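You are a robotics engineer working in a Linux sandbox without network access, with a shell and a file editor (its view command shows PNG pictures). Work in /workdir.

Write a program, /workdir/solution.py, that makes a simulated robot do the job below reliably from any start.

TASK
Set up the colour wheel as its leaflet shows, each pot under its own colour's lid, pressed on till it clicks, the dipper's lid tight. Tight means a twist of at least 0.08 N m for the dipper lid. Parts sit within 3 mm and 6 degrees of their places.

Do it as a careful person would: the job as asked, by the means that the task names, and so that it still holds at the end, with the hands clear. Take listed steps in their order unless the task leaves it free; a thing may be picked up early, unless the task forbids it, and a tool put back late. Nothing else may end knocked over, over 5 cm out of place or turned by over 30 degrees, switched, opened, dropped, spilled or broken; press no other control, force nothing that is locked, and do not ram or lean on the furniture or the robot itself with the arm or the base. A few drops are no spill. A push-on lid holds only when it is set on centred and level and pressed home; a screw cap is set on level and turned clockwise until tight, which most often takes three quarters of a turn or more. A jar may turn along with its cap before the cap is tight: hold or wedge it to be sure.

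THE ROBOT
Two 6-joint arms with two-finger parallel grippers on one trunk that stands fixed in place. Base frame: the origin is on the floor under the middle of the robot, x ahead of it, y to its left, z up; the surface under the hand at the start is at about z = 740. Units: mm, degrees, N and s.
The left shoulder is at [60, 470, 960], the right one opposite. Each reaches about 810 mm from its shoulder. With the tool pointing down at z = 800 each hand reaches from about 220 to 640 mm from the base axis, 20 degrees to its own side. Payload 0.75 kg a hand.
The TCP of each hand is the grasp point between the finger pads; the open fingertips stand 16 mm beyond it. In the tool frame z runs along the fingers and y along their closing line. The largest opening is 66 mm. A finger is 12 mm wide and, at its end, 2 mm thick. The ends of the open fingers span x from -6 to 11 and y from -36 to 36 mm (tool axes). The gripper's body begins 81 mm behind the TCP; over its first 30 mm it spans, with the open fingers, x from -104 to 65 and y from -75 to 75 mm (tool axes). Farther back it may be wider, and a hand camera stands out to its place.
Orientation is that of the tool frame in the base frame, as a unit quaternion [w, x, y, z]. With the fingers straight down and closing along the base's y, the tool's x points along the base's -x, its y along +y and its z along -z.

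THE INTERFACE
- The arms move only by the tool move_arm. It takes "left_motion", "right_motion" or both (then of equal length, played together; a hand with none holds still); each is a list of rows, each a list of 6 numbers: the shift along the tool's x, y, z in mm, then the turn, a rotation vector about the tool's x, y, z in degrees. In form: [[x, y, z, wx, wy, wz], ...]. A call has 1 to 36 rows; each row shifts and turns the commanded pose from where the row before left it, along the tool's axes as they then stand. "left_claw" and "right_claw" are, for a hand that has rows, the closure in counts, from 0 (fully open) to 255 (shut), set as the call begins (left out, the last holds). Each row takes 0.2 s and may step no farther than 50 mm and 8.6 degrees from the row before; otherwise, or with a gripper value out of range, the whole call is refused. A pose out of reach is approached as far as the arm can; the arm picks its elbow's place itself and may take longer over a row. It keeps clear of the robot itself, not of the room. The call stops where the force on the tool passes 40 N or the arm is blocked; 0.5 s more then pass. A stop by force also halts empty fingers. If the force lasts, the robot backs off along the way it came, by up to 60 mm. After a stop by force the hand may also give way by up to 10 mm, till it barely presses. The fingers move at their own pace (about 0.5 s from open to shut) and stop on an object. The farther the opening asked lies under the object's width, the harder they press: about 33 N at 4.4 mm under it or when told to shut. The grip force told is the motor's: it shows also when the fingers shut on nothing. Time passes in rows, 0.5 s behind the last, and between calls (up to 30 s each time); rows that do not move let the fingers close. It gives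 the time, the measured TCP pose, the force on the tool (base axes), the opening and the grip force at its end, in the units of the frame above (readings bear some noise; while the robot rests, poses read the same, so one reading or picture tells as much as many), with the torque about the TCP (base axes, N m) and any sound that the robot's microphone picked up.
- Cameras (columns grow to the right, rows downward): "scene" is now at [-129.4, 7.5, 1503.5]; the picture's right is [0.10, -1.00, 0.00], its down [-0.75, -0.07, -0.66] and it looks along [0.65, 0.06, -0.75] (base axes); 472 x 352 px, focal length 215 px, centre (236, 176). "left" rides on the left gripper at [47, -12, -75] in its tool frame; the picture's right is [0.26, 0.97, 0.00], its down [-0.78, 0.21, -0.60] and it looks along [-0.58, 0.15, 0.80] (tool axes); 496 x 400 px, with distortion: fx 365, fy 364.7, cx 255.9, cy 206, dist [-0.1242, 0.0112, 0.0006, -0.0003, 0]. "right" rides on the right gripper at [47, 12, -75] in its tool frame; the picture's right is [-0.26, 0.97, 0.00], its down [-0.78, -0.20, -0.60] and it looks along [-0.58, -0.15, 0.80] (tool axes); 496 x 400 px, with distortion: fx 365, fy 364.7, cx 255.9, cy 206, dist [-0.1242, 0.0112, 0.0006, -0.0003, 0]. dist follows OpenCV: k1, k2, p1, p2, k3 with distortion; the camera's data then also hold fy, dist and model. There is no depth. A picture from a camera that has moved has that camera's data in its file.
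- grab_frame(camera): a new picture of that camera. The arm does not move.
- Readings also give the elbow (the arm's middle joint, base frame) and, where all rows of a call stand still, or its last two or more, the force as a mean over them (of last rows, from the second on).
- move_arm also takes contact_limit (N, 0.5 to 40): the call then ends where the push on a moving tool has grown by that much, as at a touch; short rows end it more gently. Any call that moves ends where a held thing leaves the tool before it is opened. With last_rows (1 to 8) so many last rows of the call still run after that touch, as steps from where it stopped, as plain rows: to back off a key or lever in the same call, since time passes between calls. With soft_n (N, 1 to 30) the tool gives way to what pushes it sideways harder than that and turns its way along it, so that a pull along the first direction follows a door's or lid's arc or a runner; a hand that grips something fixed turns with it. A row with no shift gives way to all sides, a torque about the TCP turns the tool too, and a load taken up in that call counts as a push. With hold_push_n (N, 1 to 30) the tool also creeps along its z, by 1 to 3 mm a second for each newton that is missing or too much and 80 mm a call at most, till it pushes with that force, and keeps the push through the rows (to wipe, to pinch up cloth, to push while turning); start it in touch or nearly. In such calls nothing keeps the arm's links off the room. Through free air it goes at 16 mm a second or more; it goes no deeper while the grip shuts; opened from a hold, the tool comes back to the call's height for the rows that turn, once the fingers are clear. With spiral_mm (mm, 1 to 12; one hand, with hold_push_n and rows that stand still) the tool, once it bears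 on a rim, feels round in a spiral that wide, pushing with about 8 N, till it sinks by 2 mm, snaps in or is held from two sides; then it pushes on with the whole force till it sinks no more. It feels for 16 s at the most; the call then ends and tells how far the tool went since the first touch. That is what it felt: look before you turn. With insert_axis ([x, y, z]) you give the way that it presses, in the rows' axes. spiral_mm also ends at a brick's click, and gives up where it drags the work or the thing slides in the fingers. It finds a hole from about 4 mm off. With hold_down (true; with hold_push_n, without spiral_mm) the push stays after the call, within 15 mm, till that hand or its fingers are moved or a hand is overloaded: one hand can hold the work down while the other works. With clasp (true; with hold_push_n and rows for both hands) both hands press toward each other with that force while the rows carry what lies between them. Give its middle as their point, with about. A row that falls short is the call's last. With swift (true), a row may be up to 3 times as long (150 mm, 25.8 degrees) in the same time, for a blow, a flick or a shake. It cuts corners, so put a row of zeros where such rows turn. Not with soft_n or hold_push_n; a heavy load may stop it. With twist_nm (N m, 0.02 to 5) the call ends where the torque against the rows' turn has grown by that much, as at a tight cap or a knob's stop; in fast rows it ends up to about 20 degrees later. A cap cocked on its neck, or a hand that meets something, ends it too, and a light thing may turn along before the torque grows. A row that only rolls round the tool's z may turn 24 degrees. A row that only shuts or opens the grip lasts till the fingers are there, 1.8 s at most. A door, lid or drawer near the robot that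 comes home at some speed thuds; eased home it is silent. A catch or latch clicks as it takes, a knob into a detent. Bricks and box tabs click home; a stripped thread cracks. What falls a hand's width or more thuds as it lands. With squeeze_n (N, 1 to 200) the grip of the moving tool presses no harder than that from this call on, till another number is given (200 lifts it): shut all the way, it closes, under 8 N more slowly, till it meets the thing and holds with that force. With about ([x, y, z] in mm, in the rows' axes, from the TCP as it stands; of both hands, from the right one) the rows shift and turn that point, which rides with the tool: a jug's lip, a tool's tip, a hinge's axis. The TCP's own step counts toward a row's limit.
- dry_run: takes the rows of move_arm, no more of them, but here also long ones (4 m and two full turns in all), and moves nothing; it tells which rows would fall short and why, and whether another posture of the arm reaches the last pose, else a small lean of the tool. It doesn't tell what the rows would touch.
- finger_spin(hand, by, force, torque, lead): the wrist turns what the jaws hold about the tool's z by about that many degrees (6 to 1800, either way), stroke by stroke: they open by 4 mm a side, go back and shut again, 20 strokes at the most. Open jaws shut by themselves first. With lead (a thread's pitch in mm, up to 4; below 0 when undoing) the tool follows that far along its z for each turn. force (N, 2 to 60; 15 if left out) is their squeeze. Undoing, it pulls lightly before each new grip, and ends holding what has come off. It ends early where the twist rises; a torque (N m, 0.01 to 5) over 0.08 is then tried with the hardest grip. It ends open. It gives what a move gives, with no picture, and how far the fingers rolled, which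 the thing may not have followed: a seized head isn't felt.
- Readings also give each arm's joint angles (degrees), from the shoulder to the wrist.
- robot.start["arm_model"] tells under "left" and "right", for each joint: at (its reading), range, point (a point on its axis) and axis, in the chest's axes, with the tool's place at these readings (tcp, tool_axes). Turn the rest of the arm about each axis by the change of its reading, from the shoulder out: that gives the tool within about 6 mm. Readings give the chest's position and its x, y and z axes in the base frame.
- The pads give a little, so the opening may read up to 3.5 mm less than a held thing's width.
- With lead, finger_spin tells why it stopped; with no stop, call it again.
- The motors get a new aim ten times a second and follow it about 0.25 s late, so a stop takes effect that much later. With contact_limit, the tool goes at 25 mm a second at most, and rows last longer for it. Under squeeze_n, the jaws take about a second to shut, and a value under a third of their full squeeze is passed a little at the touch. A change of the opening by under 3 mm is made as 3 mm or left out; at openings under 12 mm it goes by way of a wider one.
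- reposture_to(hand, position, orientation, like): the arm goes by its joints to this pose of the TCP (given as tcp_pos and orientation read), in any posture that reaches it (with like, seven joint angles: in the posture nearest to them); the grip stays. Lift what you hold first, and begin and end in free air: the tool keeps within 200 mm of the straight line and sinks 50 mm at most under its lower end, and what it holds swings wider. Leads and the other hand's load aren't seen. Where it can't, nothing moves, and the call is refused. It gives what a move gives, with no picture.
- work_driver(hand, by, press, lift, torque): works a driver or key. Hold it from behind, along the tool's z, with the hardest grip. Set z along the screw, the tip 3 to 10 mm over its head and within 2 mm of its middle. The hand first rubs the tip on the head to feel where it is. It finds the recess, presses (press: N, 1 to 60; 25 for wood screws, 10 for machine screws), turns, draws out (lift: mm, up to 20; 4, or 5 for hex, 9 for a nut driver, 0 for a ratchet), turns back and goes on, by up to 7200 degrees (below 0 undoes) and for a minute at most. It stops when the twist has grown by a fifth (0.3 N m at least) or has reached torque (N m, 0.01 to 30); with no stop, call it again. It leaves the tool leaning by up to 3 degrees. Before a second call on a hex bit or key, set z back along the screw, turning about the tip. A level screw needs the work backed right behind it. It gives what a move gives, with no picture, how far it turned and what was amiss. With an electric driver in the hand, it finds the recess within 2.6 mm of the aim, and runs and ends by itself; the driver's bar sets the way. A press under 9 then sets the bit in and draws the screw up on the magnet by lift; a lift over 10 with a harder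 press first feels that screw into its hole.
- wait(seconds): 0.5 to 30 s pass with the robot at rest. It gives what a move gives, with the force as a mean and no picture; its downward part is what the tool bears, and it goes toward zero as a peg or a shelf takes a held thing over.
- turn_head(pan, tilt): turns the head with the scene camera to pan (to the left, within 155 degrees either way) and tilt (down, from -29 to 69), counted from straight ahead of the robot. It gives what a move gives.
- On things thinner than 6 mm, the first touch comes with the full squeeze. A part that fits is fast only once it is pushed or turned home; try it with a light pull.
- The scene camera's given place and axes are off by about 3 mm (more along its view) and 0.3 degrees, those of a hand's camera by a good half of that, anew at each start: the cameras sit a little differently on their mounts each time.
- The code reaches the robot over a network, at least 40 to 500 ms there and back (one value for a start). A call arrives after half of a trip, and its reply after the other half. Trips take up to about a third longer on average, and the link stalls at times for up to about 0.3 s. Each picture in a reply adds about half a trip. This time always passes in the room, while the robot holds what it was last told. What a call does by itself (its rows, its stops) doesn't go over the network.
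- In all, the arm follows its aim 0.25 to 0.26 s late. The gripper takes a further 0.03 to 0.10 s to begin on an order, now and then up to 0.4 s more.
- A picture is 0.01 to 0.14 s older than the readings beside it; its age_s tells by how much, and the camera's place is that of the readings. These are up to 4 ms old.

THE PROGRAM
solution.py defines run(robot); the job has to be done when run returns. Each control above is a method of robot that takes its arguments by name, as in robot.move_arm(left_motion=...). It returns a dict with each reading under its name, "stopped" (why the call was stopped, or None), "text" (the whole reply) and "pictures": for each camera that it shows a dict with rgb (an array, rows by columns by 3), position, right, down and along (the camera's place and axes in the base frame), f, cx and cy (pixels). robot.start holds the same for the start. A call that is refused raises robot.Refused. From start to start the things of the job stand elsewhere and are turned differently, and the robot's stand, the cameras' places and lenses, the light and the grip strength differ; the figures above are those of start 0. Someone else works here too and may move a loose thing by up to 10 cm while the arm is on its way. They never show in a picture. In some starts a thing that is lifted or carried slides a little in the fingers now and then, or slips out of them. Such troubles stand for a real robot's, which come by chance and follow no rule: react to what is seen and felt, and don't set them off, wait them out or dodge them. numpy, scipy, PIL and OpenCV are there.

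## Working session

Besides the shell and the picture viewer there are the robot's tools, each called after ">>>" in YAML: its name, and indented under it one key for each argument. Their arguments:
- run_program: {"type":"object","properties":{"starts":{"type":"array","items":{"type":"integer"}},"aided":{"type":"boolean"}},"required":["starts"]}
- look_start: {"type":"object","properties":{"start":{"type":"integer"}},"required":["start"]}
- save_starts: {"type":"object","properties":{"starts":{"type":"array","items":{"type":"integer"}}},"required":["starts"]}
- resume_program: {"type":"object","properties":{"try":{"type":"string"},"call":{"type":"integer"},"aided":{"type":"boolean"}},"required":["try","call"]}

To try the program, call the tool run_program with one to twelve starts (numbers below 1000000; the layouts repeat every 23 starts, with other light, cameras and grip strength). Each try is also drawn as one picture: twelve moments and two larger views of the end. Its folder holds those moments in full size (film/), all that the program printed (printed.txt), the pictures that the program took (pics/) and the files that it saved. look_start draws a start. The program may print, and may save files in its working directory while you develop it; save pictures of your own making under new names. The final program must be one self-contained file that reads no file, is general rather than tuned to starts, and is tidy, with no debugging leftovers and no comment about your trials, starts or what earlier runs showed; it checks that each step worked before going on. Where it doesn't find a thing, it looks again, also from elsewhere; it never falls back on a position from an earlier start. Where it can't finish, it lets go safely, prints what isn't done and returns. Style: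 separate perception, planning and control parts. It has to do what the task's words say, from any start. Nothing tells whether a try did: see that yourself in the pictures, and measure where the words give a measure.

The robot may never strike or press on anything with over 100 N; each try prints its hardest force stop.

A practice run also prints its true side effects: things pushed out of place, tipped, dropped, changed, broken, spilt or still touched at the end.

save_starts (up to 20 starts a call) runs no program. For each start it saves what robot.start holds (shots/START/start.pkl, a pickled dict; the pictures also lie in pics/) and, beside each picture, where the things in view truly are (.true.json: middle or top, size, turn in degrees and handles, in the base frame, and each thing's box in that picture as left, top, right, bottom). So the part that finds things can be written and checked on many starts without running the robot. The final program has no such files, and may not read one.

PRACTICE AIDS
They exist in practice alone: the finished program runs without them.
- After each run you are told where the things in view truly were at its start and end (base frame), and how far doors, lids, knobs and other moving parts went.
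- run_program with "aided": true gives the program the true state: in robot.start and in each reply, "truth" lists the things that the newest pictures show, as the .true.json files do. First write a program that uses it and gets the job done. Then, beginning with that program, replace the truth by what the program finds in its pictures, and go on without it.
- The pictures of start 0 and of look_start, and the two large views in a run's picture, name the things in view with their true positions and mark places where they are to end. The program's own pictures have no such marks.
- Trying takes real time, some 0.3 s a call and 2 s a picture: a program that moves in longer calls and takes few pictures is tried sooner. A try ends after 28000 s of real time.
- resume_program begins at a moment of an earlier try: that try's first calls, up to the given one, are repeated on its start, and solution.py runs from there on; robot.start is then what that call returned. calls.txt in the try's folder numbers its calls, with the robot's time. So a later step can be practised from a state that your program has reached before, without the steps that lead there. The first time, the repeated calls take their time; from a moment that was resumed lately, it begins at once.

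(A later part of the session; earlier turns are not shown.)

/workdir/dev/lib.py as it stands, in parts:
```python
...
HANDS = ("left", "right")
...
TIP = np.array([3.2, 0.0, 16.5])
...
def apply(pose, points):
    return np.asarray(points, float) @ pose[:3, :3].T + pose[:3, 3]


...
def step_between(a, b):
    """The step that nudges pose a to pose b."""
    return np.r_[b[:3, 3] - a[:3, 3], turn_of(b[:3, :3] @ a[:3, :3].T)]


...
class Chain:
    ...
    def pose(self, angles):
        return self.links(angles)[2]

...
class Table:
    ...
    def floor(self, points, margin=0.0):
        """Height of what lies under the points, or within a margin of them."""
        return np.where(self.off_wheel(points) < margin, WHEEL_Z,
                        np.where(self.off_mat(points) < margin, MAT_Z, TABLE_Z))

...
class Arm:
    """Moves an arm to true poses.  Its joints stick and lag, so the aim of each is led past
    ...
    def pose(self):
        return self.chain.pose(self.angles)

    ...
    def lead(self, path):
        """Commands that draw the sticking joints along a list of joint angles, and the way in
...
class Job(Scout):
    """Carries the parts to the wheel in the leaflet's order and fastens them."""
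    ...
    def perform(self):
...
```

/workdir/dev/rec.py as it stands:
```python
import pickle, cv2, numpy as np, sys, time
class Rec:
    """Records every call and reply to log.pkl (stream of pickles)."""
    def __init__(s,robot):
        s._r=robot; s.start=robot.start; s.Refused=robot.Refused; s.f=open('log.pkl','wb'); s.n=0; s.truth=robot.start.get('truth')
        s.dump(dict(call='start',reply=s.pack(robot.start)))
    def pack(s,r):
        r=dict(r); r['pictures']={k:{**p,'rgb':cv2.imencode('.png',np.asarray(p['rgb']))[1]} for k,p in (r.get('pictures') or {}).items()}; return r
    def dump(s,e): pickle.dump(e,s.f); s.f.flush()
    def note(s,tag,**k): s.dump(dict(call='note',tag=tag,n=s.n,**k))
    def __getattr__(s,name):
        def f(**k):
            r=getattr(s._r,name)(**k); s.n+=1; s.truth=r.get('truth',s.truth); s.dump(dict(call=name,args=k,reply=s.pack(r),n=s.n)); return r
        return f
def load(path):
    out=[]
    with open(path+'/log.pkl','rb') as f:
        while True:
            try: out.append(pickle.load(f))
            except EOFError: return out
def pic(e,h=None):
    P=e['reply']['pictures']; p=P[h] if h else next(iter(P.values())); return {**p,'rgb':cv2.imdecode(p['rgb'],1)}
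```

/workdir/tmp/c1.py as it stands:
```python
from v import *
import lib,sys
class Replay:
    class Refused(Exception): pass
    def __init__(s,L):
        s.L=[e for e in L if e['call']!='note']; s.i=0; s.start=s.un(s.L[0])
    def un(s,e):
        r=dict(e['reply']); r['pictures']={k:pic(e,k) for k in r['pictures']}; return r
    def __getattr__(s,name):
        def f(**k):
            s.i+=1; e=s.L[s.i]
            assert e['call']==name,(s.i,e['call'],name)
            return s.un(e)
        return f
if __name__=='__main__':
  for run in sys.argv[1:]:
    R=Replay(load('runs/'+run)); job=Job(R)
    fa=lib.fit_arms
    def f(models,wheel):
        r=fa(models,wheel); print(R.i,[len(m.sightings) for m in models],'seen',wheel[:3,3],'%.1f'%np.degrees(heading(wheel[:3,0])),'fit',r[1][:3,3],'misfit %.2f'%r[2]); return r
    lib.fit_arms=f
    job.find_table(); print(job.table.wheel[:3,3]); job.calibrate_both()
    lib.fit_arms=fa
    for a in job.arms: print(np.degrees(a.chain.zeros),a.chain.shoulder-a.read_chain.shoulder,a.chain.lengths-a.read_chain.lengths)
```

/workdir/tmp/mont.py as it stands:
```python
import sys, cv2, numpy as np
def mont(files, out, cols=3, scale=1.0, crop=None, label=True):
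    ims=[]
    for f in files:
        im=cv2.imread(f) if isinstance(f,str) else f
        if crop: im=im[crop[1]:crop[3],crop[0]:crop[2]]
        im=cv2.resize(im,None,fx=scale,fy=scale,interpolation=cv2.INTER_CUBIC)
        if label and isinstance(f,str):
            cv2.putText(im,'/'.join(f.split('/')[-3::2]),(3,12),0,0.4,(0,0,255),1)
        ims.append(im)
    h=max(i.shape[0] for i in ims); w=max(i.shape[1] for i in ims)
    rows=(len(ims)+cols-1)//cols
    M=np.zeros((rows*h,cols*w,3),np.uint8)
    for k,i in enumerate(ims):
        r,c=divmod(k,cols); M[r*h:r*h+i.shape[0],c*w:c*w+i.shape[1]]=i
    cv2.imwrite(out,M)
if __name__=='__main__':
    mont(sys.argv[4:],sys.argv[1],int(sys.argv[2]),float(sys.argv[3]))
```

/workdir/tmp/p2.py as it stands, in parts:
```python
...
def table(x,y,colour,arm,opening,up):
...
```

View /workdir/tmp/a.png

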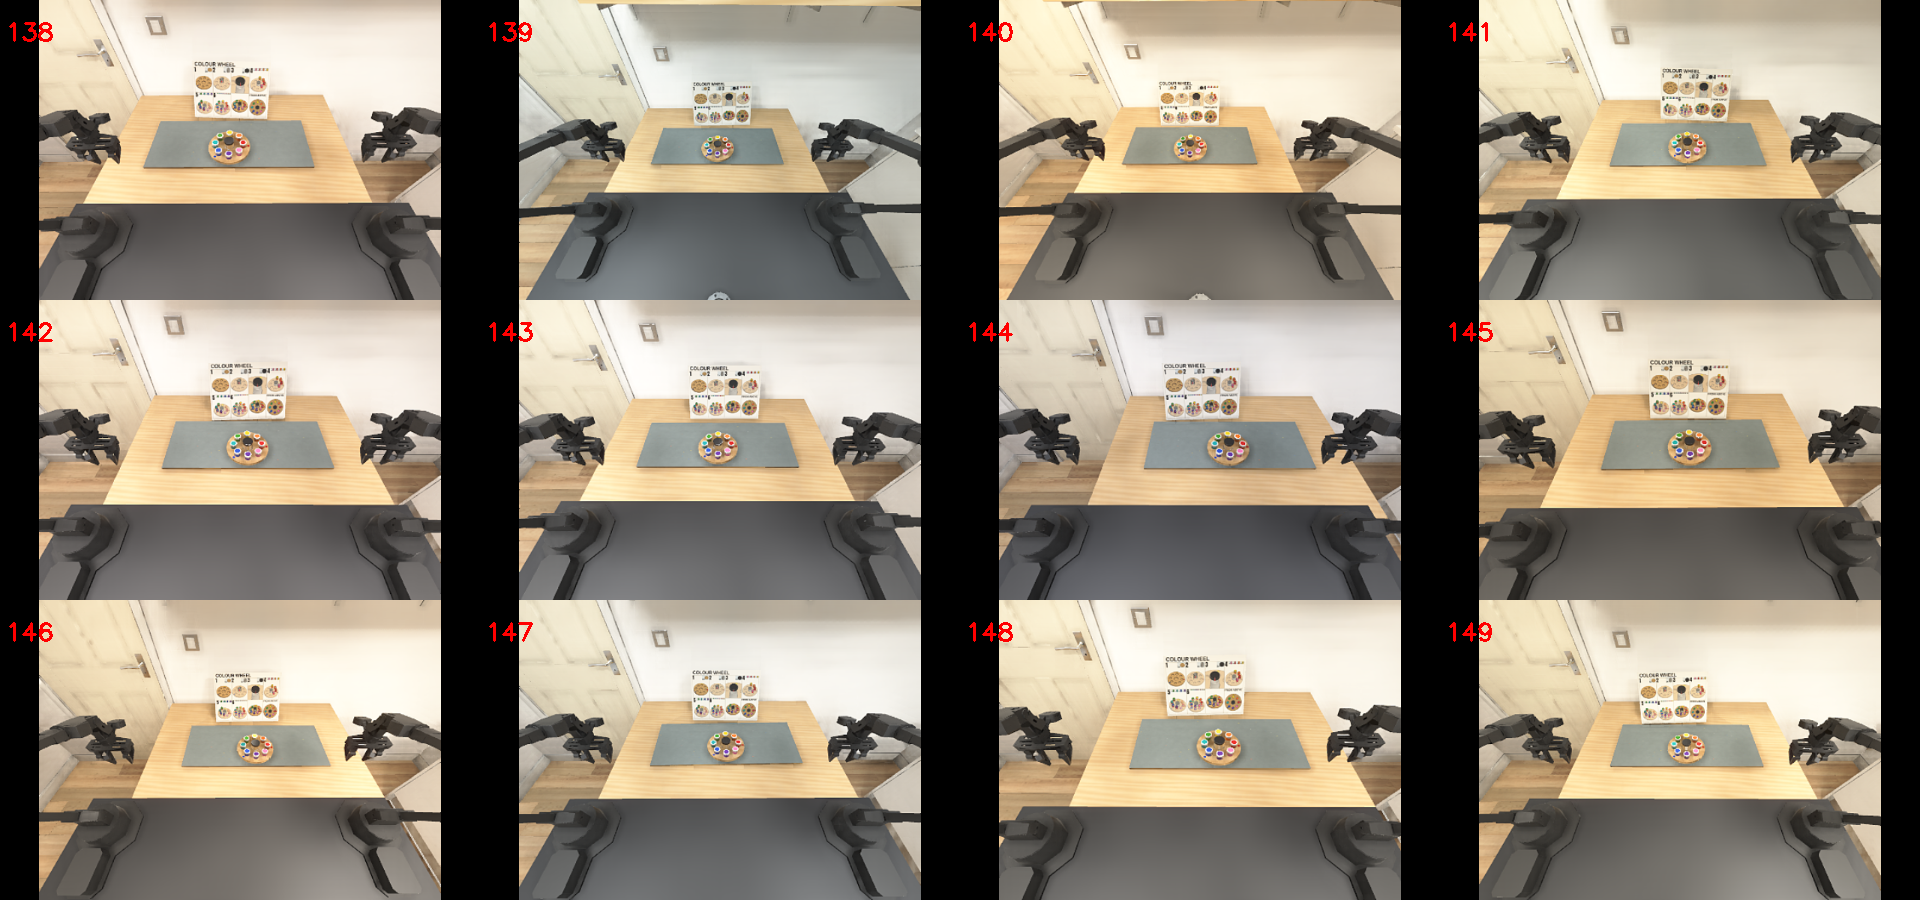

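```bash
cd /workdir && cat > tmp/c8.py <<'E'
from c1 import *
import pickle
out=[]
for run in sys.argv[2:]:
    R=Replay(load('runs/'+run)); job=Job(R)
    pk=Job.pick; fl=Arm.follow; cur=[None]
    def pick(self,arm,part,grasp):
        cur[0]=rows=[]
        try: return pk(self,arm,part,grasp)
        finally:
            cur[0]=None; out.append((run,str(part),rows))
    def follow(self,path,learn=True,**o):
        b=self.bias.copy(); p=self.play.copy(); a0=self.angles.copy()
        r=fl(self,path,learn,**o)
        if cur[0] is not None:
            g=self.chain.pose(path[-1]); tip=apply(self.pose,TIP)
            cur[0].append(dict(n=R.i,rows=len(path),goal=apply(g,TIP),tip=tip,floor=float(job.table.floor(tip)),force=self.reply[self.hand+'_force'],bias=b,play=p,a0=a0,a=self.angles.copy(),want=path[-1],hand=self.hand))
        return r
    Job.pick=pick; Arm.follow=follow
    try: job.perform()
    except Exception as e: print(run,'ended',R.i,repr(e)[:80])
    Job.pick=pk; Arm.follow=fl
pickle.dump(out,open(sys.argv[1],'wb'))
E
(timeout 570 python3 tmp/c8.py tmp/k1.pkl 038_start138 038_start139 038_start140 038_start141 038_start142 038_start146 > tmp/o1.txt 2>&1 & timeout 570 python3 tmp/c8.py tmp/k2.pkl 038_start143 038_start144 038_start145 038_start147 038_start148 038_start149 > tmp/o2.txt 2>&1; wait); cat tmp/o1.txt tmp/o2.txt
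cat > tmp/c9.py <<'E'
from v import *
import pickle
K=pickle.load(open('tmp/k1.pkl','rb'))+pickle.load(open('tmp/k2.pkl','rb'))
first=[];last=[];cnt=[]
for run,part,rows in K:
    low=[r for r in rows if r['goal'][2]-r['floor']<40]
    if not low: continue
    first.append(low[0]['tip']-low[0]['goal']); cnt.append(len(low))
    h=min(r['tip'][2]-r['floor'] for r in low)
    if h<1.2 or max(r['force'][2] for r in low)>8:
        print(run[-3:],part,' | '.join('%d g%.1f t%.1f F%.0f'%(r['n'],r['goal'][2]-r['floor'],r['tip'][2]-r['floor'],r['force'][2]) for r in low),'bias',low[0]['bias'][:3],np.degrees(low[0]['play'][:2]))
first=np.array(first); print(len(first),np.percentile(first[:,2],[0,2,10,50,90,98,100]),np.bincount(cnt))
E
python3 tmp/c9.py
```

```text
140 teal lid 515 g3.5 t4.9 F1 | 516 g3.6 t0.6 F1 | 517 g3.6 t1.5 F-3 | 518 g3.5 t1.9 F-3 bias [-0.98 -0.2  -0.  ] [0.37 0.73]
146 teal lid 655 g3.6 t0.7 F-0 bias [ -0.04   3.44 -22.11] [0.44 0.83]
146 teal lid 669 g3.8 t0.6 F27 | 670 g3.8 t1.0 F-2 | 671 g3.8 t1.1 F-2 | 672 g3.8 t0.4 F-3 bias [ -0.25   0.33 -11.31] [0.33 0.98]
286 [-4.31 -2.41 -1.42  0.08  1.52  2.21  3.25] [ 0 85 73 56 72]
```

```bash
cd /workdir && cat > tmp/d1.py <<'E'
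from c1 import *
import pickle
out={}
for run in sys.argv[2:]:
    R=Replay(load('runs/'+run)); job=Job(R); rows=out[run]=[]
    fl=Arm.follow
    def follow(self,path,learn=True,**o):
        b=self.bias.copy(); p=self.play.copy(); a0=self.angles.copy(); cmds,way=self.lead(path)
        r=fl(self,path,learn,**o)
        f=sys._getframe(1); names=[]
        while len(names)<3: names.append(f.f_code.co_name); f=f.f_back
        rows.append(dict(n=R.i,rows=len(path),learn=learn,by='<'.join(names),err=step_between(self.pose,self.chain.pose(path[-1])),pos=self.pose[:3,3],force=self.reply[self.hand+'_force'],bias=b,play=p,a0=a0,a=self.angles.copy(),want=path[-1],hand=self.hand,way=way,load=str(self.load)))
        return r
    Arm.follow=follow
    try: job.perform()
    except Exception as e: print(run,'ended',R.i,repr(e)[:80])
    Arm.follow=fl
pickle.dump(out,open(sys.argv[1],'wb'))
E
(timeout 570 python3 tmp/d1.py tmp/k1.pkl 038_start138 038_start139 038_start140 038_start141 038_start142 038_start146 > tmp/o1.txt 2>&1 & timeout 570 python3 tmp/d1.py tmp/k2.pkl 038_start143 038_start144 038_start145 038_start147 038_start148 038_start149 > tmp/o2.txt 2>&1; wait); cat tmp/o1.txt tmp/o2.txt
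cat > tmp/d2.py <<'E'
from v import *
import pickle
K={**pickle.load(open('tmp/k1.pkl','rb')),**pickle.load(open('tmp/k2.pkl','rb'))}
for run in sorted(K):
    for h in HANDS:
        B=np.array([r['bias'] for r in K[run] if r['hand']==h]); P=np.degrees([r['play'] for r in K[run] if r['hand']==h])
        print(run[-3:],h[0],'bias min',B[:,:3].min(0).round(1),'max',B[:,:3].max(0).round(1),'rot',np.degrees(np.abs(B[:,3:]).max(0)).round(1),'play',P[:,:2].min(0),P[:,:2].max(0))
for r in K['038_start146']:
    if r['hand']=='right' and 596<r['n']<690: print(r['n'],r['by'][:28].ljust(28),int(r['learn']),r['pos'].round(0),'err',r['err'][:3].round(1),'F',r['force'],'bias',r['bias'][:3].round(1),np.degrees(r['play'][:2]),r['way'][:3])
E
python3 tmp/d2.py
```

```text
138 l bias min [-2.9 -3.1 -4.9] max [1.3 3.2 3.7] rot [0.8 0.8 0.3] play [0.23 0.55] [0.42 0.92]
138 r bias min [-0.4 -3.6 -4.3] max [3.5 1.4 0.9] rot [0.9 0.8 0.5] play [0.19 0.47] [0.4  0.91]
139 l bias min [-1.7 -0.8 -5.7] max [4.4 4.2 4.1] rot [0.7 1.2 0.8] play [0.28 0.58] [0.55 0.93]
139 r bias min [-3.3 -2.3 -4.3] max [1.8 0.8 2. ] rot [0.8 0.6 0.2] play [0.28 0.57] [0.46 0.89]
140 l bias min [-3.1 -1.4 -1.8] max [2.1 2.7 3.4] rot [0.7 0.6 0.6] play [0.23 0.59] [0.5  0.89]
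140 r bias min [-0.6 -1.6 -1.8] max [2.5 2.7 3.4] rot [0.6 0.6 0.3] play [0.27 0.55] [0.43 0.89]
141 l bias min [-1.4 -0.6 -2. ] max [1.8 3.3 4.5] rot [0.6 0.6 0.2] play [0.21 0.57] [0.37 0.85]
141 r bias min [-2.5 -2.8 -2.7] max [2.2 1.1 2.5] rot [1.3 0.7 0.2] play [0.28 0.48] [0.49 0.96]
142 l bias min [-2.  -0.3 -5.8] max [1.6 3.  4.5] rot [0.6 0.8 0.3] play [0.28 0.52] [0.53 0.86]
142 r bias min [-2.8 -2.6 -4.2] max [1.2 1.3 3.5] rot [1.1 0.7 0.2] play [0.21 0.41] [0.39 0.95]
143 l bias min [-2.1 -1.4 -6.1] max [2.3 2.9 3.6] rot [0.8 0.9 0.4] play [0.24 0.54] [0.43 0.9 ]
143 r bias min [-4.1 -4.8 -4.3] max [2.7 0.1 1.3] rot [0.8 0.8 0.2] play [0.21 0.42] [0.48 0.88]
144 l bias min [-2.4 -0.9 -2.4] max [1.5 2.  2.1] rot [0.8 0.5 0.2] play [0.24 0.66] [0.45 0.86]
144 r bias min [-3.1 -3.5 -4.6] max [2.1 4.8 2.2] rot [1.2 0.8 0.7] play [0.26 0.49] [0.55 0.92]
145 l bias min [-6.  -1.2 -4.4] max [1.3 3.4 2.7] rot [1.  0.7 0.2] play [0.28 0.42] [0.48 0.92]
145 r bias min [-2.7 -5.2 -5. ] max [1.7 1.8 3. ] rot [1.2 0.6 0.4] play [0.25 0.44] [0.43 0.9 ]
146 l bias min [-1.3 -0.4 -4.3] max [2.2 3.2 1.6] rot [0.6 0.7 0.4] play [0.21 0.62] [0.39 0.87]
146 r bias min [ -5.3  -2.6 -26. ] max [3.2 7.1 4.1] rot [2.1 4.4 1.8] play [0.14 0.5 ] [0.57 1.18]
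147 l bias min [-1.8 -3.5 -3.4] max [2.5 3.1 5.6] rot [0.8 1.1 0.3] play [0.27 0.45] [0.56 0.87]
147 r bias min [-3.4 -4.1 -4.8] max [1.7 2.2 3.1] rot [1.2 0.8 0.3] play [0.28 0.5 ] [0.55 0.92]
148 l bias min [-0.4 -0.7 -2.9] max [2.6 2.3 1.9] rot [0.6 0.7 0.3] play [0.28 0.59] [0.41 0.84]
148 r bias min [-2.2 -4.1 -3.1] max [2.8 2.1 1.9] rot [1.4 0.7 0.6] play [0.24 0.46] [0.44 0.9 ]
149 l bias min [-2.1 -2.  -3.3] max [2.  2.9 4. ] rot [0.8 0.9 0.3] play [0.28 0.5 ] [0.49 0.85]
149 r bias min [-4.7 -3.7 -6.4] max [2.2 2.2 3.6] rot [1.3 0.7 0.7] play [0.28 0.57] [0.49 0.94]
597 move<lower<insert            0 [445. -89. 797.] err [-0.1 -0.3 -0.7] F [0.2, 0.1, 3.1] bias [ -1.1   3.1 -14.5] [0.36 1.18] [1. 1. 1.]
600 move<let_go<seat             1 [439. -91. 853.] err [ 5.2  1.4 -6.7] F [0.6, -0.7, -3.0] bias [ -1.1   3.1 -14.5] [0.36 1.18] [ 1. -1. -1.]
602 move<travel<look_down        1 [ 465. -235.  958.] err [13.4  4.1  3. ] F [-6.7, -3.4, -3.0] bias [  0.1   3.5 -15.7] [0.32 1.13] [-1.  1. -1.]
604 move<travel<pick             1 [ 488. -255.  852.] err [ 4.6 -0.3 -9.6] F [5.6, 1.8, -2.1] bias [  1.3   4.7 -14.8] [0.37 1.07] [-1. -1.  1.]
605 move<travel<pick             1 [ 490. -255.  821.] err [ 2.5 -0.4 -0.1] F [-4.5, -0.5, 0.7] bias [  2.5   4.6 -16. ] [0.41 1.02] [-1.  1. -1.]
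607 move<pick<carry              1 [ 500. -241.  774.] err [-1.2 -2.5 -1.7] F [-3.9, -1.9, 1.8] bias [  3.2   4.5 -16. ] [0.44 1.01] [ 1.  1. -1.]
608 move<settle<pick             1 [ 504. -242.  780.] err [-5.7 -1.7 -7.3] F [5.2, 2.3, -2.2] bias [  2.8   3.7 -16.5] [0.41 1.05] [-1. -1.  1.]
609 move<settle<pick             1 [ 501. -242.  771.] err [-2.1 -2.1  1.7] F [-0.3, -0.9, 2.2] bias [  1.6   3.2 -17.7] [0.39 1.  ] [1. 1. 1.]
610 move<settle<pick             1 [ 501. -243.  778.] err [-2.4 -1.2 -5.4] F [4.8, 2.5, -2.7] bias [  1.    2.6 -17.2] [0.37 0.99] [-1. -1.  1.]
612 move<travel<hover            1 [ 501. -243.  804.] err [ 0.4 -0.5 -6. ] F [3.7, 1.2, -2.5] bias [  0.3   2.2 -18.4] [0.37 0.94] [ 0. -1. -1.]
613 move<travel<hover            1 [558. -49. 834.] err [-2.2  5.7 -7. ] F [-7.9, -8.0, -0.7] bias [  0.4   2.1 -19.6] [0.37 0.89] [ 1.  1. -1.]
614 move<travel<hover            1 [553. -48. 860.] err [ 3.1  4.4 -5.9] F [-0.8, -0.7, -2.0] bias [ -0.3   3.3 -20.8] [0.43 0.94] [ 1. -1. -1.]
616 move<lower<insert            1 [561. -48. 824.] err [-4.2  2.9 -5.7] F [1.0, 0.8, 1.3] bias [  0.7   4.5 -22. ] [0.44 0.89] [-1.  1.  1.]
617 settle<lower<insert          1 [558. -48. 818.] err [-1.4  3.6  0.8] F [-7.1, -6.5, 0.3] bias [ -0.5   5.3 -23.2] [0.39 0.94] [1. 1. 0.]
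618 settle<lower<insert          1 [560. -42. 826.] err [-2.6 -2.4 -7.1] F [5.2, 3.3, -1.2] bias [ -1.    6.4 -23. ] [0.44 0.92] [ 1. -1.  0.]
619 settle<lower<insert          1 [556. -45. 818.] err [1.  0.4 0.7] F [-7.6, -6.2, 0.3] bias [ -1.7   5.7 -24.2] [0.44 0.87] [0. 1. 0.]
620 move<settle<lower            1 [558. -46. 821.] err [-0.8  1.2 -2.5] F [8.3, 7.5, -1.7] bias [ -1.5   5.8 -24. ] [0.44 0.86] [ 0. -1.  1.]
621 settle<lower<insert          1 [556. -45. 820.] err [ 0.7  0.6 -2. ] F [-6.6, -5.7, 0.5] bias [ -1.7   6.2 -24.7] [0.44 0.83] [1. 1. 0.]
622 settle<lower<insert          1 [556. -43. 819.] err [ 0.6 -1.3 -0.6] F [-1.1, -0.5, 0.2] bias [ -1.5   6.4 -25.3] [0.44 0.85] [0. 1. 0.]
623 move<lower<insert            0 [557. -46. 815.] err [-0.2  1.  -0.5] F [-6.8, -3.9, 2.9] bias [ -1.3   6.  -25.5] [0.44 0.86] [-1.  1.  1.]
624 settle<lower<insert          0 [557. -45. 815.] err [-0.1  0.7 -0.2] F [-7.1, -6.3, 1.8] bias [ -1.3   6.  -25.5] [0.44 0.86] [1. 1. 0.]
625 settle<lower<insert          0 [557. -45. 815.] err [-0.   0.7 -0.2] F [-6.7, -5.5, 1.2] bias [ -1.3   6.  -25.5] [0.44 0.86] [1. 1. 0.]
626 settle<lower<insert          0 [557. -45. 815.] err [ 0.1  0.6 -0.1] F [-5.1, -5.6, 1.0] bias [ -1.3   6.  -25.5] [0.44 0.86] [1. 1. 0.]
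627 move<lower<insert            0 [558. -44. 814.] err [-1.3 -0.7 -3.6] F [2.7, 1.3, 0.9] bias [ -1.3   6.  -25.5] [0.44 0.86] [1. 0. 1.]
628 wiggle<insert<seat           0 [557. -45. 813.] err [-0.9 -0.6 -2.7] F [9.1, 8.2, -1.2] bias [ -1.3   6.  -25.5] [0.44 0.86] [ 1. -1.  1.]
629 wiggle<insert<seat           0 [557. -45. 815.] err [-1.8  0.8 -4.1] F [-7.5, -7.2, 1.6] bias [ -1.3   6.  -25.5] [0.44 0.86] [ 1.  1. -1.]
630 wiggle<insert<seat           0 [558. -45. 813.] err [-1.3 -1.8 -2.3] F [2.4, 4.1, 3.1] bias [ -1.3   6.  -25.5] [0.44 0.86] [-1.  1.  1.]
631 wiggle<insert<seat           0 [557. -45. 813.] err [-1.9 -0.9 -2.5] F [8.6, 7.3, -1.6] bias [ -1.3   6.  -25.5] [0.44 0.86] [ 1. -1.  1.]
632 wiggle<insert<seat           0 [557. -45. 813.] err [-0.8  2.  -2.4] F [-7.9, -6.7, 1.1] bias [ -1.3   6.  -25.5] [0.44 0.86] [ 1.  1. -1.]
633 wiggle<insert<seat           0 [559. -46. 813.] err [-0.2  0.3 -2.4] F [-8.3, -5.6, 1.1] bias [ -1.3   6.  -25.5] [0.44 0.86] [-1.  1. -1.]
634 move<wiggle<insert           0 [558. -45. 813.] err [-1.5  0.2 -2.4] F [9.1, 7.0, -1.7] bias [ -1.3   6.  -25.5] [0.44 0.86] [ 1. -1.  1.]
638 move<let_go<seat             1 [545. -56. 861.] err [ 1.7  2.1 -0.3] F [8.0, 6.6, -1.2] bias [ -1.3   6.  -25.5] [0.44 0.86] [ 0. -1.  1.]
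641 move<press<fasten            1 [559. -44. 815.] err [0.2 0.2 2.5] F [-2.3, -2.9, 1.2] bias [ -0.8   6.6 -25.6] [0.44 0.86] [1. 1. 1.]
642 settle<press<fasten          1 [559. -43. 822.] err [ 0.  -1.3 -4.2] F [6.5, 6.4, -2.1] bias [ -0.8   6.6 -24.8] [0.44 0.83] [ 0. -1.  0.]
643 settle<press<fasten          1 [563. -47. 817.] err [-4.   2.9  0.2] F [-7.3, -6.6, 0.9] bias [ -0.8   6.2 -26. ] [0.44 0.78] [-1.  1.  0.]
644 move<settle<press            1 [559. -43. 818.] err [-0.4 -0.6 -0.1] F [8.3, 8.2, -1.5] bias [ -2.    7.1 -25.9] [0.39 0.78] [ 1. -1.  1.]
645 settle<press<fasten          1 [558. -44. 817.] err [ 0.7 -0.   0.7] F [1.5, 1.5, -0.9] bias [ -2.1   6.9 -26. ] [0.38 0.77] [0. 0. 0.]
646 settle<press<fasten          1 [558. -44. 818.] err [ 0.3 -0.3  0.1] F [3.4, 3.3, -3.6] bias [ -1.9   6.9 -25.7] [0.38 0.77] [-1. -1.  0.]
647 move<press<fasten            0 [559. -44. 814.] err [-0.5 -0.  -1.8] F [-7.1, -6.4, 2.3] bias [ -1.8   6.8 -25.7] [0.39 0.78] [-1.  1.  1.]
649 move<press<fasten            0 [545. -49. 856.] err [ 4.4 -1.8 -0.7] F [8.5, 6.8, -0.6] bias [ -1.8   6.8 -25.7] [0.39 0.78] [ 1. -1.  1.]
650 move<travel<look_down        1 [ 282. -172.  932.] err [12.  -3.2 17.3] F [3.8, 4.4, 0.0] bias [ -1.8   6.8 -25.7] [0.39 0.78] [ 1. -1.  1.]
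652 move<travel<pick             1 [ 311. -188.  830.] err [ 2.6 -7.1 11.6] F [3.0, 4.2, -0.8] bias [ -0.6   5.8 -24.5] [0.34 0.83] [-1. -1.  1.]
653 move<travel<pick             1 [ 314. -191.  792.] err [-0.7 -4.2 17.2] F [-1.8, -0.2, 1.6] bias [  0.2   4.6 -23.3] [0.39 0.88] [-1.  1.  1.]
655 move<pick<carry              1 [ 312. -186.  757.] err [-0.3 -2.1  2.9] F [1.0, 0.1, -0.3] bias [ -0.    3.4 -22.1] [0.44 0.83] [ 1.  1. -1.]
656 move<travel<look_round       1 [ 309. -183.  824.] err [ 2.7 -3.  18.8] F [-0.8, 0.0, -2.7] bias [ -0.    3.4 -22.1] [0.44 0.83] [ 0. -1. -1.]
657 move<travel<look_round       1 [ 262. -178.  820.] err [-0.5 -0.9 21. ] F [-2.8, -4.1, 0.6] bias [  0.8   2.5 -20.9] [0.44 0.88] [ 1.  1. -1.]
659 move<travel<look_round       1 [ 262. -175.  826.] err [ 0.5 -2.8 15.7] F [-1.3, -0.8, -0.8] bias [  0.6   2.3 -19.7] [0.44 0.83] [ 0. -1. -1.]
660 move<travel<look_round       1 [ 268. -208.  826.] err [-0.1 -4.5 15. ] F [2.2, 3.5, -2.5] bias [  0.8   1.4 -18.5] [0.44 0.88] [ 1. -1.  1.]
662 move<travel<look_round       1 [ 269. -208.  832.] err [-1.5 -0.3 10. ] F [-2.7, -1.7, 0.4] bias [  0.7   0.2 -17.3] [0.39 0.93] [ 0. -1. -1.]
663 move<travel<look_round       1 [ 296. -234.  829.] err [-2.2 -0.4 11.6] F [2.4, 3.9, -1.5] bias [  0.3   0.1 -16.1] [0.39 0.98] [-1. -1.  1.]
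665 move<travel<pick             1 [ 295. -233.  834.] err [ 1.4 -0.8  7.7] F [-1.8, -1.1, -1.6] bias [ -0.4   0.  -14.9] [0.36 1.03] [ 0. -1. -1.]
666 move<travel<pick             1 [ 315. -198.  828.] err [-0.7  1.6 14.5] F [-0.7, 1.0, 2.2] bias [  0.1  -0.2 -13.7] [0.36 1.09] [-1.  1.  1.]
667 move<travel<pick             1 [ 314. -197.  796.] err [-0.3  0.2 13.8] F [1.2, -0.4, 1.9] bias [ -0.1   0.3 -12.5] [0.32 1.03] [1. 1. 1.]
669 move<pick<carry              1 [ 313. -192.  757.] err [-1.3  4.1  3.2] F [-9.2, -14.8, 26.8] bias [ -0.3   0.3 -11.3] [0.33 0.98] [ 1.  1. -1.]
670 move<settle<pick             1 [ 313. -186.  758.] err [-1.2 -1.9  2.7] F [1.7, -1.1, -1.6] bias [ -0.6   1.5 -10.3] [0.38 0.93] [ 1. -1.  1.]
671 move<settle<pick             1 [ 314. -185.  758.] err [-2.6 -2.4  2.7] F [2.6, 1.5, -1.8] bias [-1.   0.9 -9.5] [0.37 0.96] [ 1. -1.  1.]
672 move<settle<pick             1 [ 314. -187.  757.] err [-2.5 -0.8  3.3] F [3.2, 1.8, -3.3] bias [-1.8  0.2 -8.7] [0.38 0.97] [ 1. -1.  1.]
674 move<travel<hover            1 [ 312. -187.  776.] err [1.8 0.6 3.8] F [0.2, -0.7, -3.1] bias [-2.5 -0.  -7.7] [0.41 1.01] [ 0. -1. -1.]
675 move<travel<hover            1 [512. -27. 810.] err [ 1.3  5.8 14.1] F [-7.1, -8.1, 1.2] bias [-2.   0.1 -6.6] [0.41 1.06] [-1.  1. -1.]
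676 move<travel<hover            1 [512. -23. 839.] err [1.4 2.4 5.9] F [5.4, 5.6, -1.8] bias [-1.6  1.3 -5.4] [0.36 1.01] [ 1. -1. -1.]
678 move<lower<insert            1 [509. -25. 804.] err [ 0.3 -0.2  6.7] F [0.9, -0.6, 4.2] bias [-1.1  2.1 -4.2] [0.37 1.06] [1. 1. 1.]
679 settle<lower<insert          1 [508. -26. 806.] err [1.6 1.1 4.4] F [0.2, -0.4, -3.0] bias [-1.1  2.  -3. ] [0.37 1.01] [-1. -1.  0.]
680 settle<lower<insert          1 [509. -26. 808.] err [0.9 0.9 2.8] F [-1.5, -1.4, -2.2] bias [-0.6  2.3 -1.8] [0.37 1.06] [-1. -1.  0.]
681 settle<lower<insert          1 [510. -25. 810.] err [-0.2 -0.2  0.5] F [-2.5, -2.4, -0.6] bias [-0.3  2.6 -0.9] [0.37 1.1 ] [ 0. -1.  0.]
682 move<lower<insert            0 [511. -24. 809.] err [-1.8 -1.3 -1.8] F [7.6, 6.5, -0.6] bias [-0.4  2.5 -0.8] [0.37 1.11] [ 1. -1.  1.]
683 settle<lower<insert          0 [509. -26. 804.] err [0.5 0.4 2.9] F [-6.7, -6.4, 2.6] bias [-0.4  2.5 -0.8] [0.37 1.11] [0. 1. 0.]
684 settle<lower<insert          0 [509. -24. 807.] err [ 0.3 -1.1 -0. ] F [-2.4, -2.2, -1.7] bias [-0.4  2.5 -0.8] [0.37 1.11] [ 0. -1.  0.]
685 move<settle<lower            0 [511. -24. 808.] err [-1.8 -1.4 -1.2] F [8.0, 6.2, -0.8] bias [-0.4  2.5 -0.8] [0.37 1.11] [ 1. -1.  1.]
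686 move<lower<insert            0 [510. -24. 806.] err [-0.9 -1.  -3. ] F [4.7, 4.3, -1.7] bias [-0.4  2.5 -0.8] [0.37 1.11] [ 1. -1.  1.]
689 move<let_go<seat             1 [502. -31. 852.] err [ 1.1 -0.2  1.5] F [7.0, 7.8, -0.4] bias [-0.4  2.5 -0.8] [0.37 1.11] [ 1. -1.  1.]
```

```bash
cd /workdir && cat > tmp/d3.py <<'E'
from v import *
import pickle
K={**pickle.load(open('tmp/k1.pkl','rb'))}
L={e['n']:e for e in load('runs/038_start146') if e['call'] not in('note','start')}
for r in K['038_start146']:
    if r['hand']=='right' and 500<r['n']<598: print(r['n'],r['by'][:24].ljust(24),int(r['learn']),r['rows'],r['pos'].round(0),'err',r['err'][:3].round(1),np.degrees(r['err'][3:]).round(1),'bias',r['bias'][:3].round(1),np.degrees(r['a']).round(0))
for n in (600,616,649,650): print(n,L[n]['reply']['text'][:420].replace('\n',' | '))
E
python3 tmp/d3.py
```

```text
549 move<travel<pick         1 18 [328.  54. 841.] err [-0.4 -0.3  0.4] [ 0.3  0.4 -0.1] bias [ 0.1  0.5 -1.4] [ 77.  61.  53. -50.  63.  98.]
550 move<travel<pick         1 4 [329.  54. 806.] err [-1.1  0.2  0.6] [0.2 0.5 0.2] bias [ 0.   0.4 -1.3] [ 76.  65.  54. -51.  60. 102.]
552 move<pick<carry          1 7 [352.  53. 764.] err [-2.   0.1  0.1] [0.1 0.3 0. ] bias [-0.3  0.5 -1.2] [ 74.  71.  50. -53.  57. 103.]
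553 settle<pick<carry        1 1 [352.  53. 764.] err [-2.   0.2 -0.3] [-0.   0.1 -0. ] bias [-0.9  0.5 -1.1] [ 74.  71.  50. -53.  57. 103.]
554 settle<pick<carry        1 1 [351.  52. 764.] err [-1.   1.2  0.2] [ 0.2 -0.   0. ] bias [-1.5  0.6 -1.2] [ 74.  71.  51. -53.  57. 102.]
555 settle<pick<carry        1 1 [348.  55. 764.] err [ 2.3 -1.7 -0.2] [ 0.  -0.  -0.3] bias [-1.8  0.9 -1.1] [ 75.  71.  50. -53.  57. 102.]
557 move<travel<hover        1 6 [347.  53. 847.] err [1.  2.  1.7] [ 0.4 -0.   0.1] bias [-1.1  0.4 -1.2] [ 75.  62.  51. -49.  63.  95.]
558 move<travel<hover        1 24 [317. -64. 855.] err [ -5.2 -19.8   3.2] [-1.4 18.2  7.3] bias [-0.8  1.  -0.7] [ 63.  80.  11. -15. 126.   1.]
559 move<travel<hover        1 3 [314. -66. 863.] err [2.7 2.1 0.2] [-0.2 -1.   0. ] bias [-0.8  1.  -0.7] [ 63.  78.  14. -14. 125.   1.]
560 move<travel<hover        1 6 [315. -73. 859.] err [ -3.3 -10.5  -0.8] [-1.4 12.1  6.1] bias [ 0.   1.6 -0.6] [ 62.  78.  15. -12. 126.  -3.]
561 move<travel<hover        1 5 [310. -85. 855.] err [2.  1.7 3.6] [-1.   3.8  2. ] bias [ 0.   1.6 -0.6] [ 61.  76.  21. -10. 125. -10.]
562 move<travel<hover        1 4 [313. -81. 828.] err [-1.5 -2.5 -9.9] [-1.3  3.9  1.9] bias [0.6 2.1 0.5] [ 61.  80.  17. -10. 124. -10.]
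564 move<lower<set_down      1 10 [ 300. -117.  790.] err [-2.5 -3.5 -6.9] [-1.2  3.6  1.2] bias [ 0.2  1.4 -0.7] [ 62.  70.  47. -15. 105. -15.]
565 move<settle<lower        1 5 [ 301. -119.  789.] err [-3.7 -1.8 -5.6] [-0.8  3.6  1.3] bias [-0.6  0.3 -1.9] [ 62.  70.  47. -15. 105. -15.]
566 move<settle<lower        1 5 [ 300. -119.  786.] err [-3.  -1.2 -2.9] [-0.3  3.   1.3] bias [-1.7 -0.2 -3.1] [ 62.  71.  46. -15. 105. -15.]
567 move<settle<lower        1 4 [ 300. -119.  785.] err [-2.8 -1.2 -1.5] [-0.4  2.8  1.1] bias [-2.6 -0.5 -4. ] [ 62.  71.  46. -14. 105. -15.]
568 move<settle<lower        1 4 [ 300. -120.  784.] err [-2.4 -0.2 -1.2] [-0.1  2.5  1.1] bias [-3.4 -0.9 -4.5] [ 62.  71.  46. -14. 105. -15.]
569 move<settle<lower        1 4 [ 300. -121.  783.] err [-2.1  0.8  0. ] [-0.   2.3  0.7] bias [-4.2 -0.9 -4.8] [ 62.  71.  46. -15. 105. -16.]
570 move<settle<lower        1 4 [ 299. -121.  784.] err [-1.8  0.6 -1.1] [0.1 1.9 0.5] bias [-4.8 -0.7 -4.8] [ 62.  71.  46. -14. 106. -16.]
571 move<lower<set_down      0 3 [ 299. -121.  777.] err [-1.2  0.2 -0.4] [-0.1  1.8  0.4] bias [-5.3 -0.5 -5.1] [ 62.  72.  46. -14. 105. -16.]
574 move<let_go<set_down     1 6 [299. -96. 818.] err [2.1 2.9 0.6] [0.3 1.9 0.1] bias [-5.3 -0.5 -5.1] [ 64.  72.  36. -16. 113. -15.]
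575 move<travel<look_down    1 4 [296. -96. 852.] err [ 3.  -0.4 -6. ] [-1.1  1.8  0.1] bias [-4.7  0.3 -4.9] [ 65.  67.  39. -17. 114. -15.]
576 move<travel<look_down    1 6 [ 263. -125.  965.] err [15.7  2.4 -3.4] [-0.8  1.7 -0.2] bias [-3.8  0.2 -6.1] [60. 35. 66.  0. 98.  4.]
578 move<travel<pick         1 6 [ 296. -127.  841.] err [ 3.6 -0.4 -0.1] [-0.   1.2 -0.3] bias [-2.6  0.9 -7.2] [56. 34. 92. -2. 53. -3.]
579 move<travel<pick         1 3 [ 298. -128.  827.] err [ 1.4  0.1 -1.4] [ 0.2  0.8 -0.2] bias [-1.5  0.8 -7.2] [56. 36. 92. -1. 52. -4.]
581 move<pick<carry          1 8 [ 302. -126.  775.] err [-2.3 -3.1  0.6] [0.  0.7 0.2] bias [-1.1  0.8 -7.6] [56. 42. 92. -1. 45. -4.]
582 settle<pick<carry        1 1 [ 300. -128.  776.] err [-0.7 -0.8 -0.1] [0.1 0.3 0.1] bias [-1.8 -0.1 -7.4] [56. 42. 92. -2. 46. -3.]
584 move<travel<hover        1 4 [ 302. -126.  811.] err [-0.7 -0.7 -3.2] [-0.6  0.6  0. ] bias [-2.  -0.3 -7.5] [56. 38. 92. -2. 49. -3.]
585 move<travel<hover        1 12 [456. -85. 855.] err [ 5.2  5.4 -9. ] [ 0.3 -0.7  0.1] bias [-2.2 -0.5 -8.4] [45. 60. 42. -1. 79. 15.]
586 move<travel<hover        1 3 [459. -84. 847.] err [ 1.8  4.5 -8.3] [ 0.5 -0.3  0.2] bias [-1.   0.7 -9.6] [45. 61. 41. -1. 79. 15.]
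588 move<lower<insert        1 9 [445. -91. 815.] err [-0.3  2.1 -5.9] [ 0.1  0.2 -0. ] bias [ -0.5   1.9 -10.8] [45. 58. 52. -2. 69.  6.]
589 settle<lower<insert      1 1 [446. -91. 812.] err [-0.8  1.6 -2.4] [ 0.1 -0.1  0.2] bias [ -0.6   2.5 -12. ] [45. 59. 52. -2. 69.  6.]
590 settle<lower<insert      1 1 [445. -90. 812.] err [-0.1  0.5 -2.3] [ 0.  0. -0.] bias [ -0.8   3.  -12.8] [45. 59. 52. -2. 68.  6.]
591 settle<lower<insert      1 1 [445. -89. 812.] err [-0.4 -0.  -2.2] [-0.1  0.1  0. ] bias [ -0.8   3.1 -13.5] [45. 59. 52. -2. 68.  6.]
592 settle<lower<insert      1 1 [446. -89. 811.] err [-0.7 -0.2 -1.4] [-0.1  0.2  0. ] bias [ -0.9   3.1 -14.1] [45. 59. 52. -2. 68.  6.]
593 move<lower<insert        0 2 [445. -90. 804.] err [0.5 0.9 1. ] [ 0.  -0.4  0.1] bias [ -1.1   3.1 -14.5] [45. 60. 52. -1. 68.  6.]
594 settle<lower<insert      0 1 [446. -89. 810.] err [-0.4 -0.3 -4.9] [-0.2  0.1  0. ] bias [ -1.1   3.1 -14.5] [45. 59. 52. -1. 68.  6.]
595 settle<lower<insert      0 1 [444. -90. 804.] err [1.  0.7 1.1] [ 0.2 -0.3  0.1] bias [ -1.1   3.1 -14.5] [45. 60. 52. -1. 68.  6.]
596 settle<lower<insert      0 1 [447. -88. 813.] err [-1.4 -1.6 -7.9] [-0.5  0.6 -0. ] bias [ -1.1   3.1 -14.5] [45. 59. 52. -1. 68.  6.]
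597 move<lower<insert        0 5 [445. -89. 797.] err [-0.1 -0.3 -0.7] [-0.1 -0.1 -0.2] bias [ -1.1   3.1 -14.5] [45. 60. 52. -1. 67.  6.]
600 t: 976.5 | left_tcp_pos: [287.0, 473.5, 949.5] | left_orientation: [0.0, 0.029, 1.0, 0.003] | left_force: [0.7, -0.3, -0.5] | left_moment: [0.01, 0.01, 0.03] | left_gripper_width: 65.9 | left_gripper_force: 0.1 | left_joint angles: [-0.5, -20.9, 0.0, 132.9, -0.4, 68.0, -3.7] | left_elbow: [9.0, 470.0, 1261.9] | right_tcp_pos: [440.2, -86.6, 852.3] | right_orientation: [0.005, -0.342, 0.94, -0.007] | right_force: [0.6, -0.7, -3.0] | right_mo
616 t: 1000.7 | left_tcp_pos: [286.9, 473.6, 949.6] | left_orientation: [0.001, 0.029, 1.0, 0.003] | left_force: [1.6, 0.2, 0.4] | left_moment: [0.02, -0.01, -0.01] | left_gripper_width: 65.9 | left_gripper_force: 0.1 | left_joint angles: [-0.5, -20.9, 0.0, 132.9, -0.4, 68.0, -3.7] | left_elbow: [8.0, 469.8, 1260.9] | right_tcp_pos: [562.0, -43.2, 824.2] | right_orientation: [0.188, -0.334, 0.921, 0.066] | right_force: [1.0, 0.8, 1.3] | right_m
649 t: 1039.5 | left_tcp_pos: [286.9, 473.6, 949.7] | left_orientation: [0.001, 0.029, 1.0, 0.003] | left_force: [-0.9, 0.3, 0.5] | left_moment: [0.0, 0.01, 0.02] | left_gripper_width: 65.9 | left_gripper_force: 0.0 | left_joint angles: [-0.5, -21.0, 0.0, 132.9, -0.4, 68.0, -3.7] | left_elbow: [8.0, 469.8, 1260.9] | right_tcp_pos: [546.2, -45.2, 855.9] | right_orientation: [0.191, -0.341, 0.918, 0.064] | right_force: [8.5, 6.8, -0.6] | right_mo
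650 t: 1042.2 | left_tcp_pos: [286.9, 473.6, 949.7] | left_orientation: [0.001, 0.029, 1.0, 0.003] | left_force: [0.4, 0.9, -0.7] | left_moment: [0.03, -0.01, -0.01] | left_gripper_width: 65.9 | left_gripper_force: 0.0 | left_joint angles: [-0.5, -21.0, 0.0, 132.9, -0.4, 68.0, -3.7] | left_elbow: [8.0, 469.8, 1260.9] | right_tcp_pos: [283.6, -168.1, 931.4] | right_orientation: [-0.148, -0.41, 0.897, -0.076] | right_force: [3.8, 4.4, 0.0] | righ
```

```bash
cd /workdir && cat > tmp/d4.py <<'E'
from v import *
import glob,re
L={e['n']:e for e in load('runs/038_start146') if e['call'] not in('note','start')}
for n in (558,560):
    r=L[n]['reply']; print(n,r['stopped'],[k for k in r]); print([l for l in r['text'].split('\n') if not re.match(r'(left|right|t:|chest|head)',l) or 'reach' in l]); print(r['right_joint angles'])
st=load('runs/038_start146')[0]['reply']; print(st['arm_model']['right']['range'])
for d in sorted(glob.glob('runs/03[378]_*')):
    for e in load(d):
        if e['call']=='move_arm' and 'reach' in e['reply']['text']:
            h='left' if 'left_motion' in e['args'] else 'right'
            print(d[5:],e['n'],h,e['reply'][h+'_joint angles'],[l[:230] for l in e['reply']['text'].split('\n') if 'reach' in l])
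E
python3 tmp/d4.py
```

```text
558 None ['stopped', 'text', 't', 'left_tcp_pos', 'left_orientation', 'left_force', 'left_moment', 'left_gripper_width', 'left_gripper_force', 'left_joint angles', 'left_elbow', 'right_tcp_pos', 'right_orientation', 'right_force', 'right_moment', 'right_gripper_width', 'right_gripper_force', 'right_joint angles', 'right_elbow', 'right hand out of reach, approached as far as the arm can', "right joints allow a turn about the tool's z of", 'chest position', 'chest axes', 'head pan, tilt', 'pictures']
['right hand out of reach, approached as far as the arm can: row 19 (row 19: joint 5 at its end (1 is at the shoulder); short by 7.0 mm and 3.0 degrees)']
[62.9, 68.9, 0.0, 21.9, -15.3, 125.7, 1.0]
560 None ['stopped', 'text', 't', 'left_tcp_pos', 'left_orientation', 'left_force', 'left_moment', 'left_gripper_width', 'left_gripper_force', 'left_joint angles', 'left_elbow', 'right_tcp_pos', 'right_orientation', 'right_force', 'right_moment', 'right_gripper_width', 'right_gripper_force', 'right_joint angles', 'right_elbow', 'right hand out of reach, approached as far as the arm can', "right joints allow a turn about the tool's z of", 'chest position', 'chest axes', 'head pan, tilt', 'pictures']
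['right hand out of reach, approached as far as the arm can: row 2 (row 2: joint 5 at its end (1 is at the shoulder); short by 3.0 mm and 5.0 degrees)']
[61.6, 66.7, 0.0, 26.0, -12.1, 125.9, -2.6]
[[-175.0, 175.0], [-104.0, 70.0], [0.0, 0.0], [2.0, 178.0], [-175.0, 175.0], [-105.0, 126.0], [-175.0, 175.0]]
038_start146 558 right [62.9, 68.9, 0.0, 21.9, -15.3, 125.7, 1.0] ['right hand out of reach, approached as far as the arm can: row 19 (row 19: joint 5 at its end (1 is at the shoulder); short by 7.0 mm and 3.0 degrees)']
038_start146 560 right [61.6, 66.7, 0.0, 26.0, -12.1, 125.9, -2.6] ['right hand out of reach, approached as far as the arm can: row 2 (row 2: joint 5 at its end (1 is at the shoulder); short by 3.0 mm and 5.0 degrees)']
```

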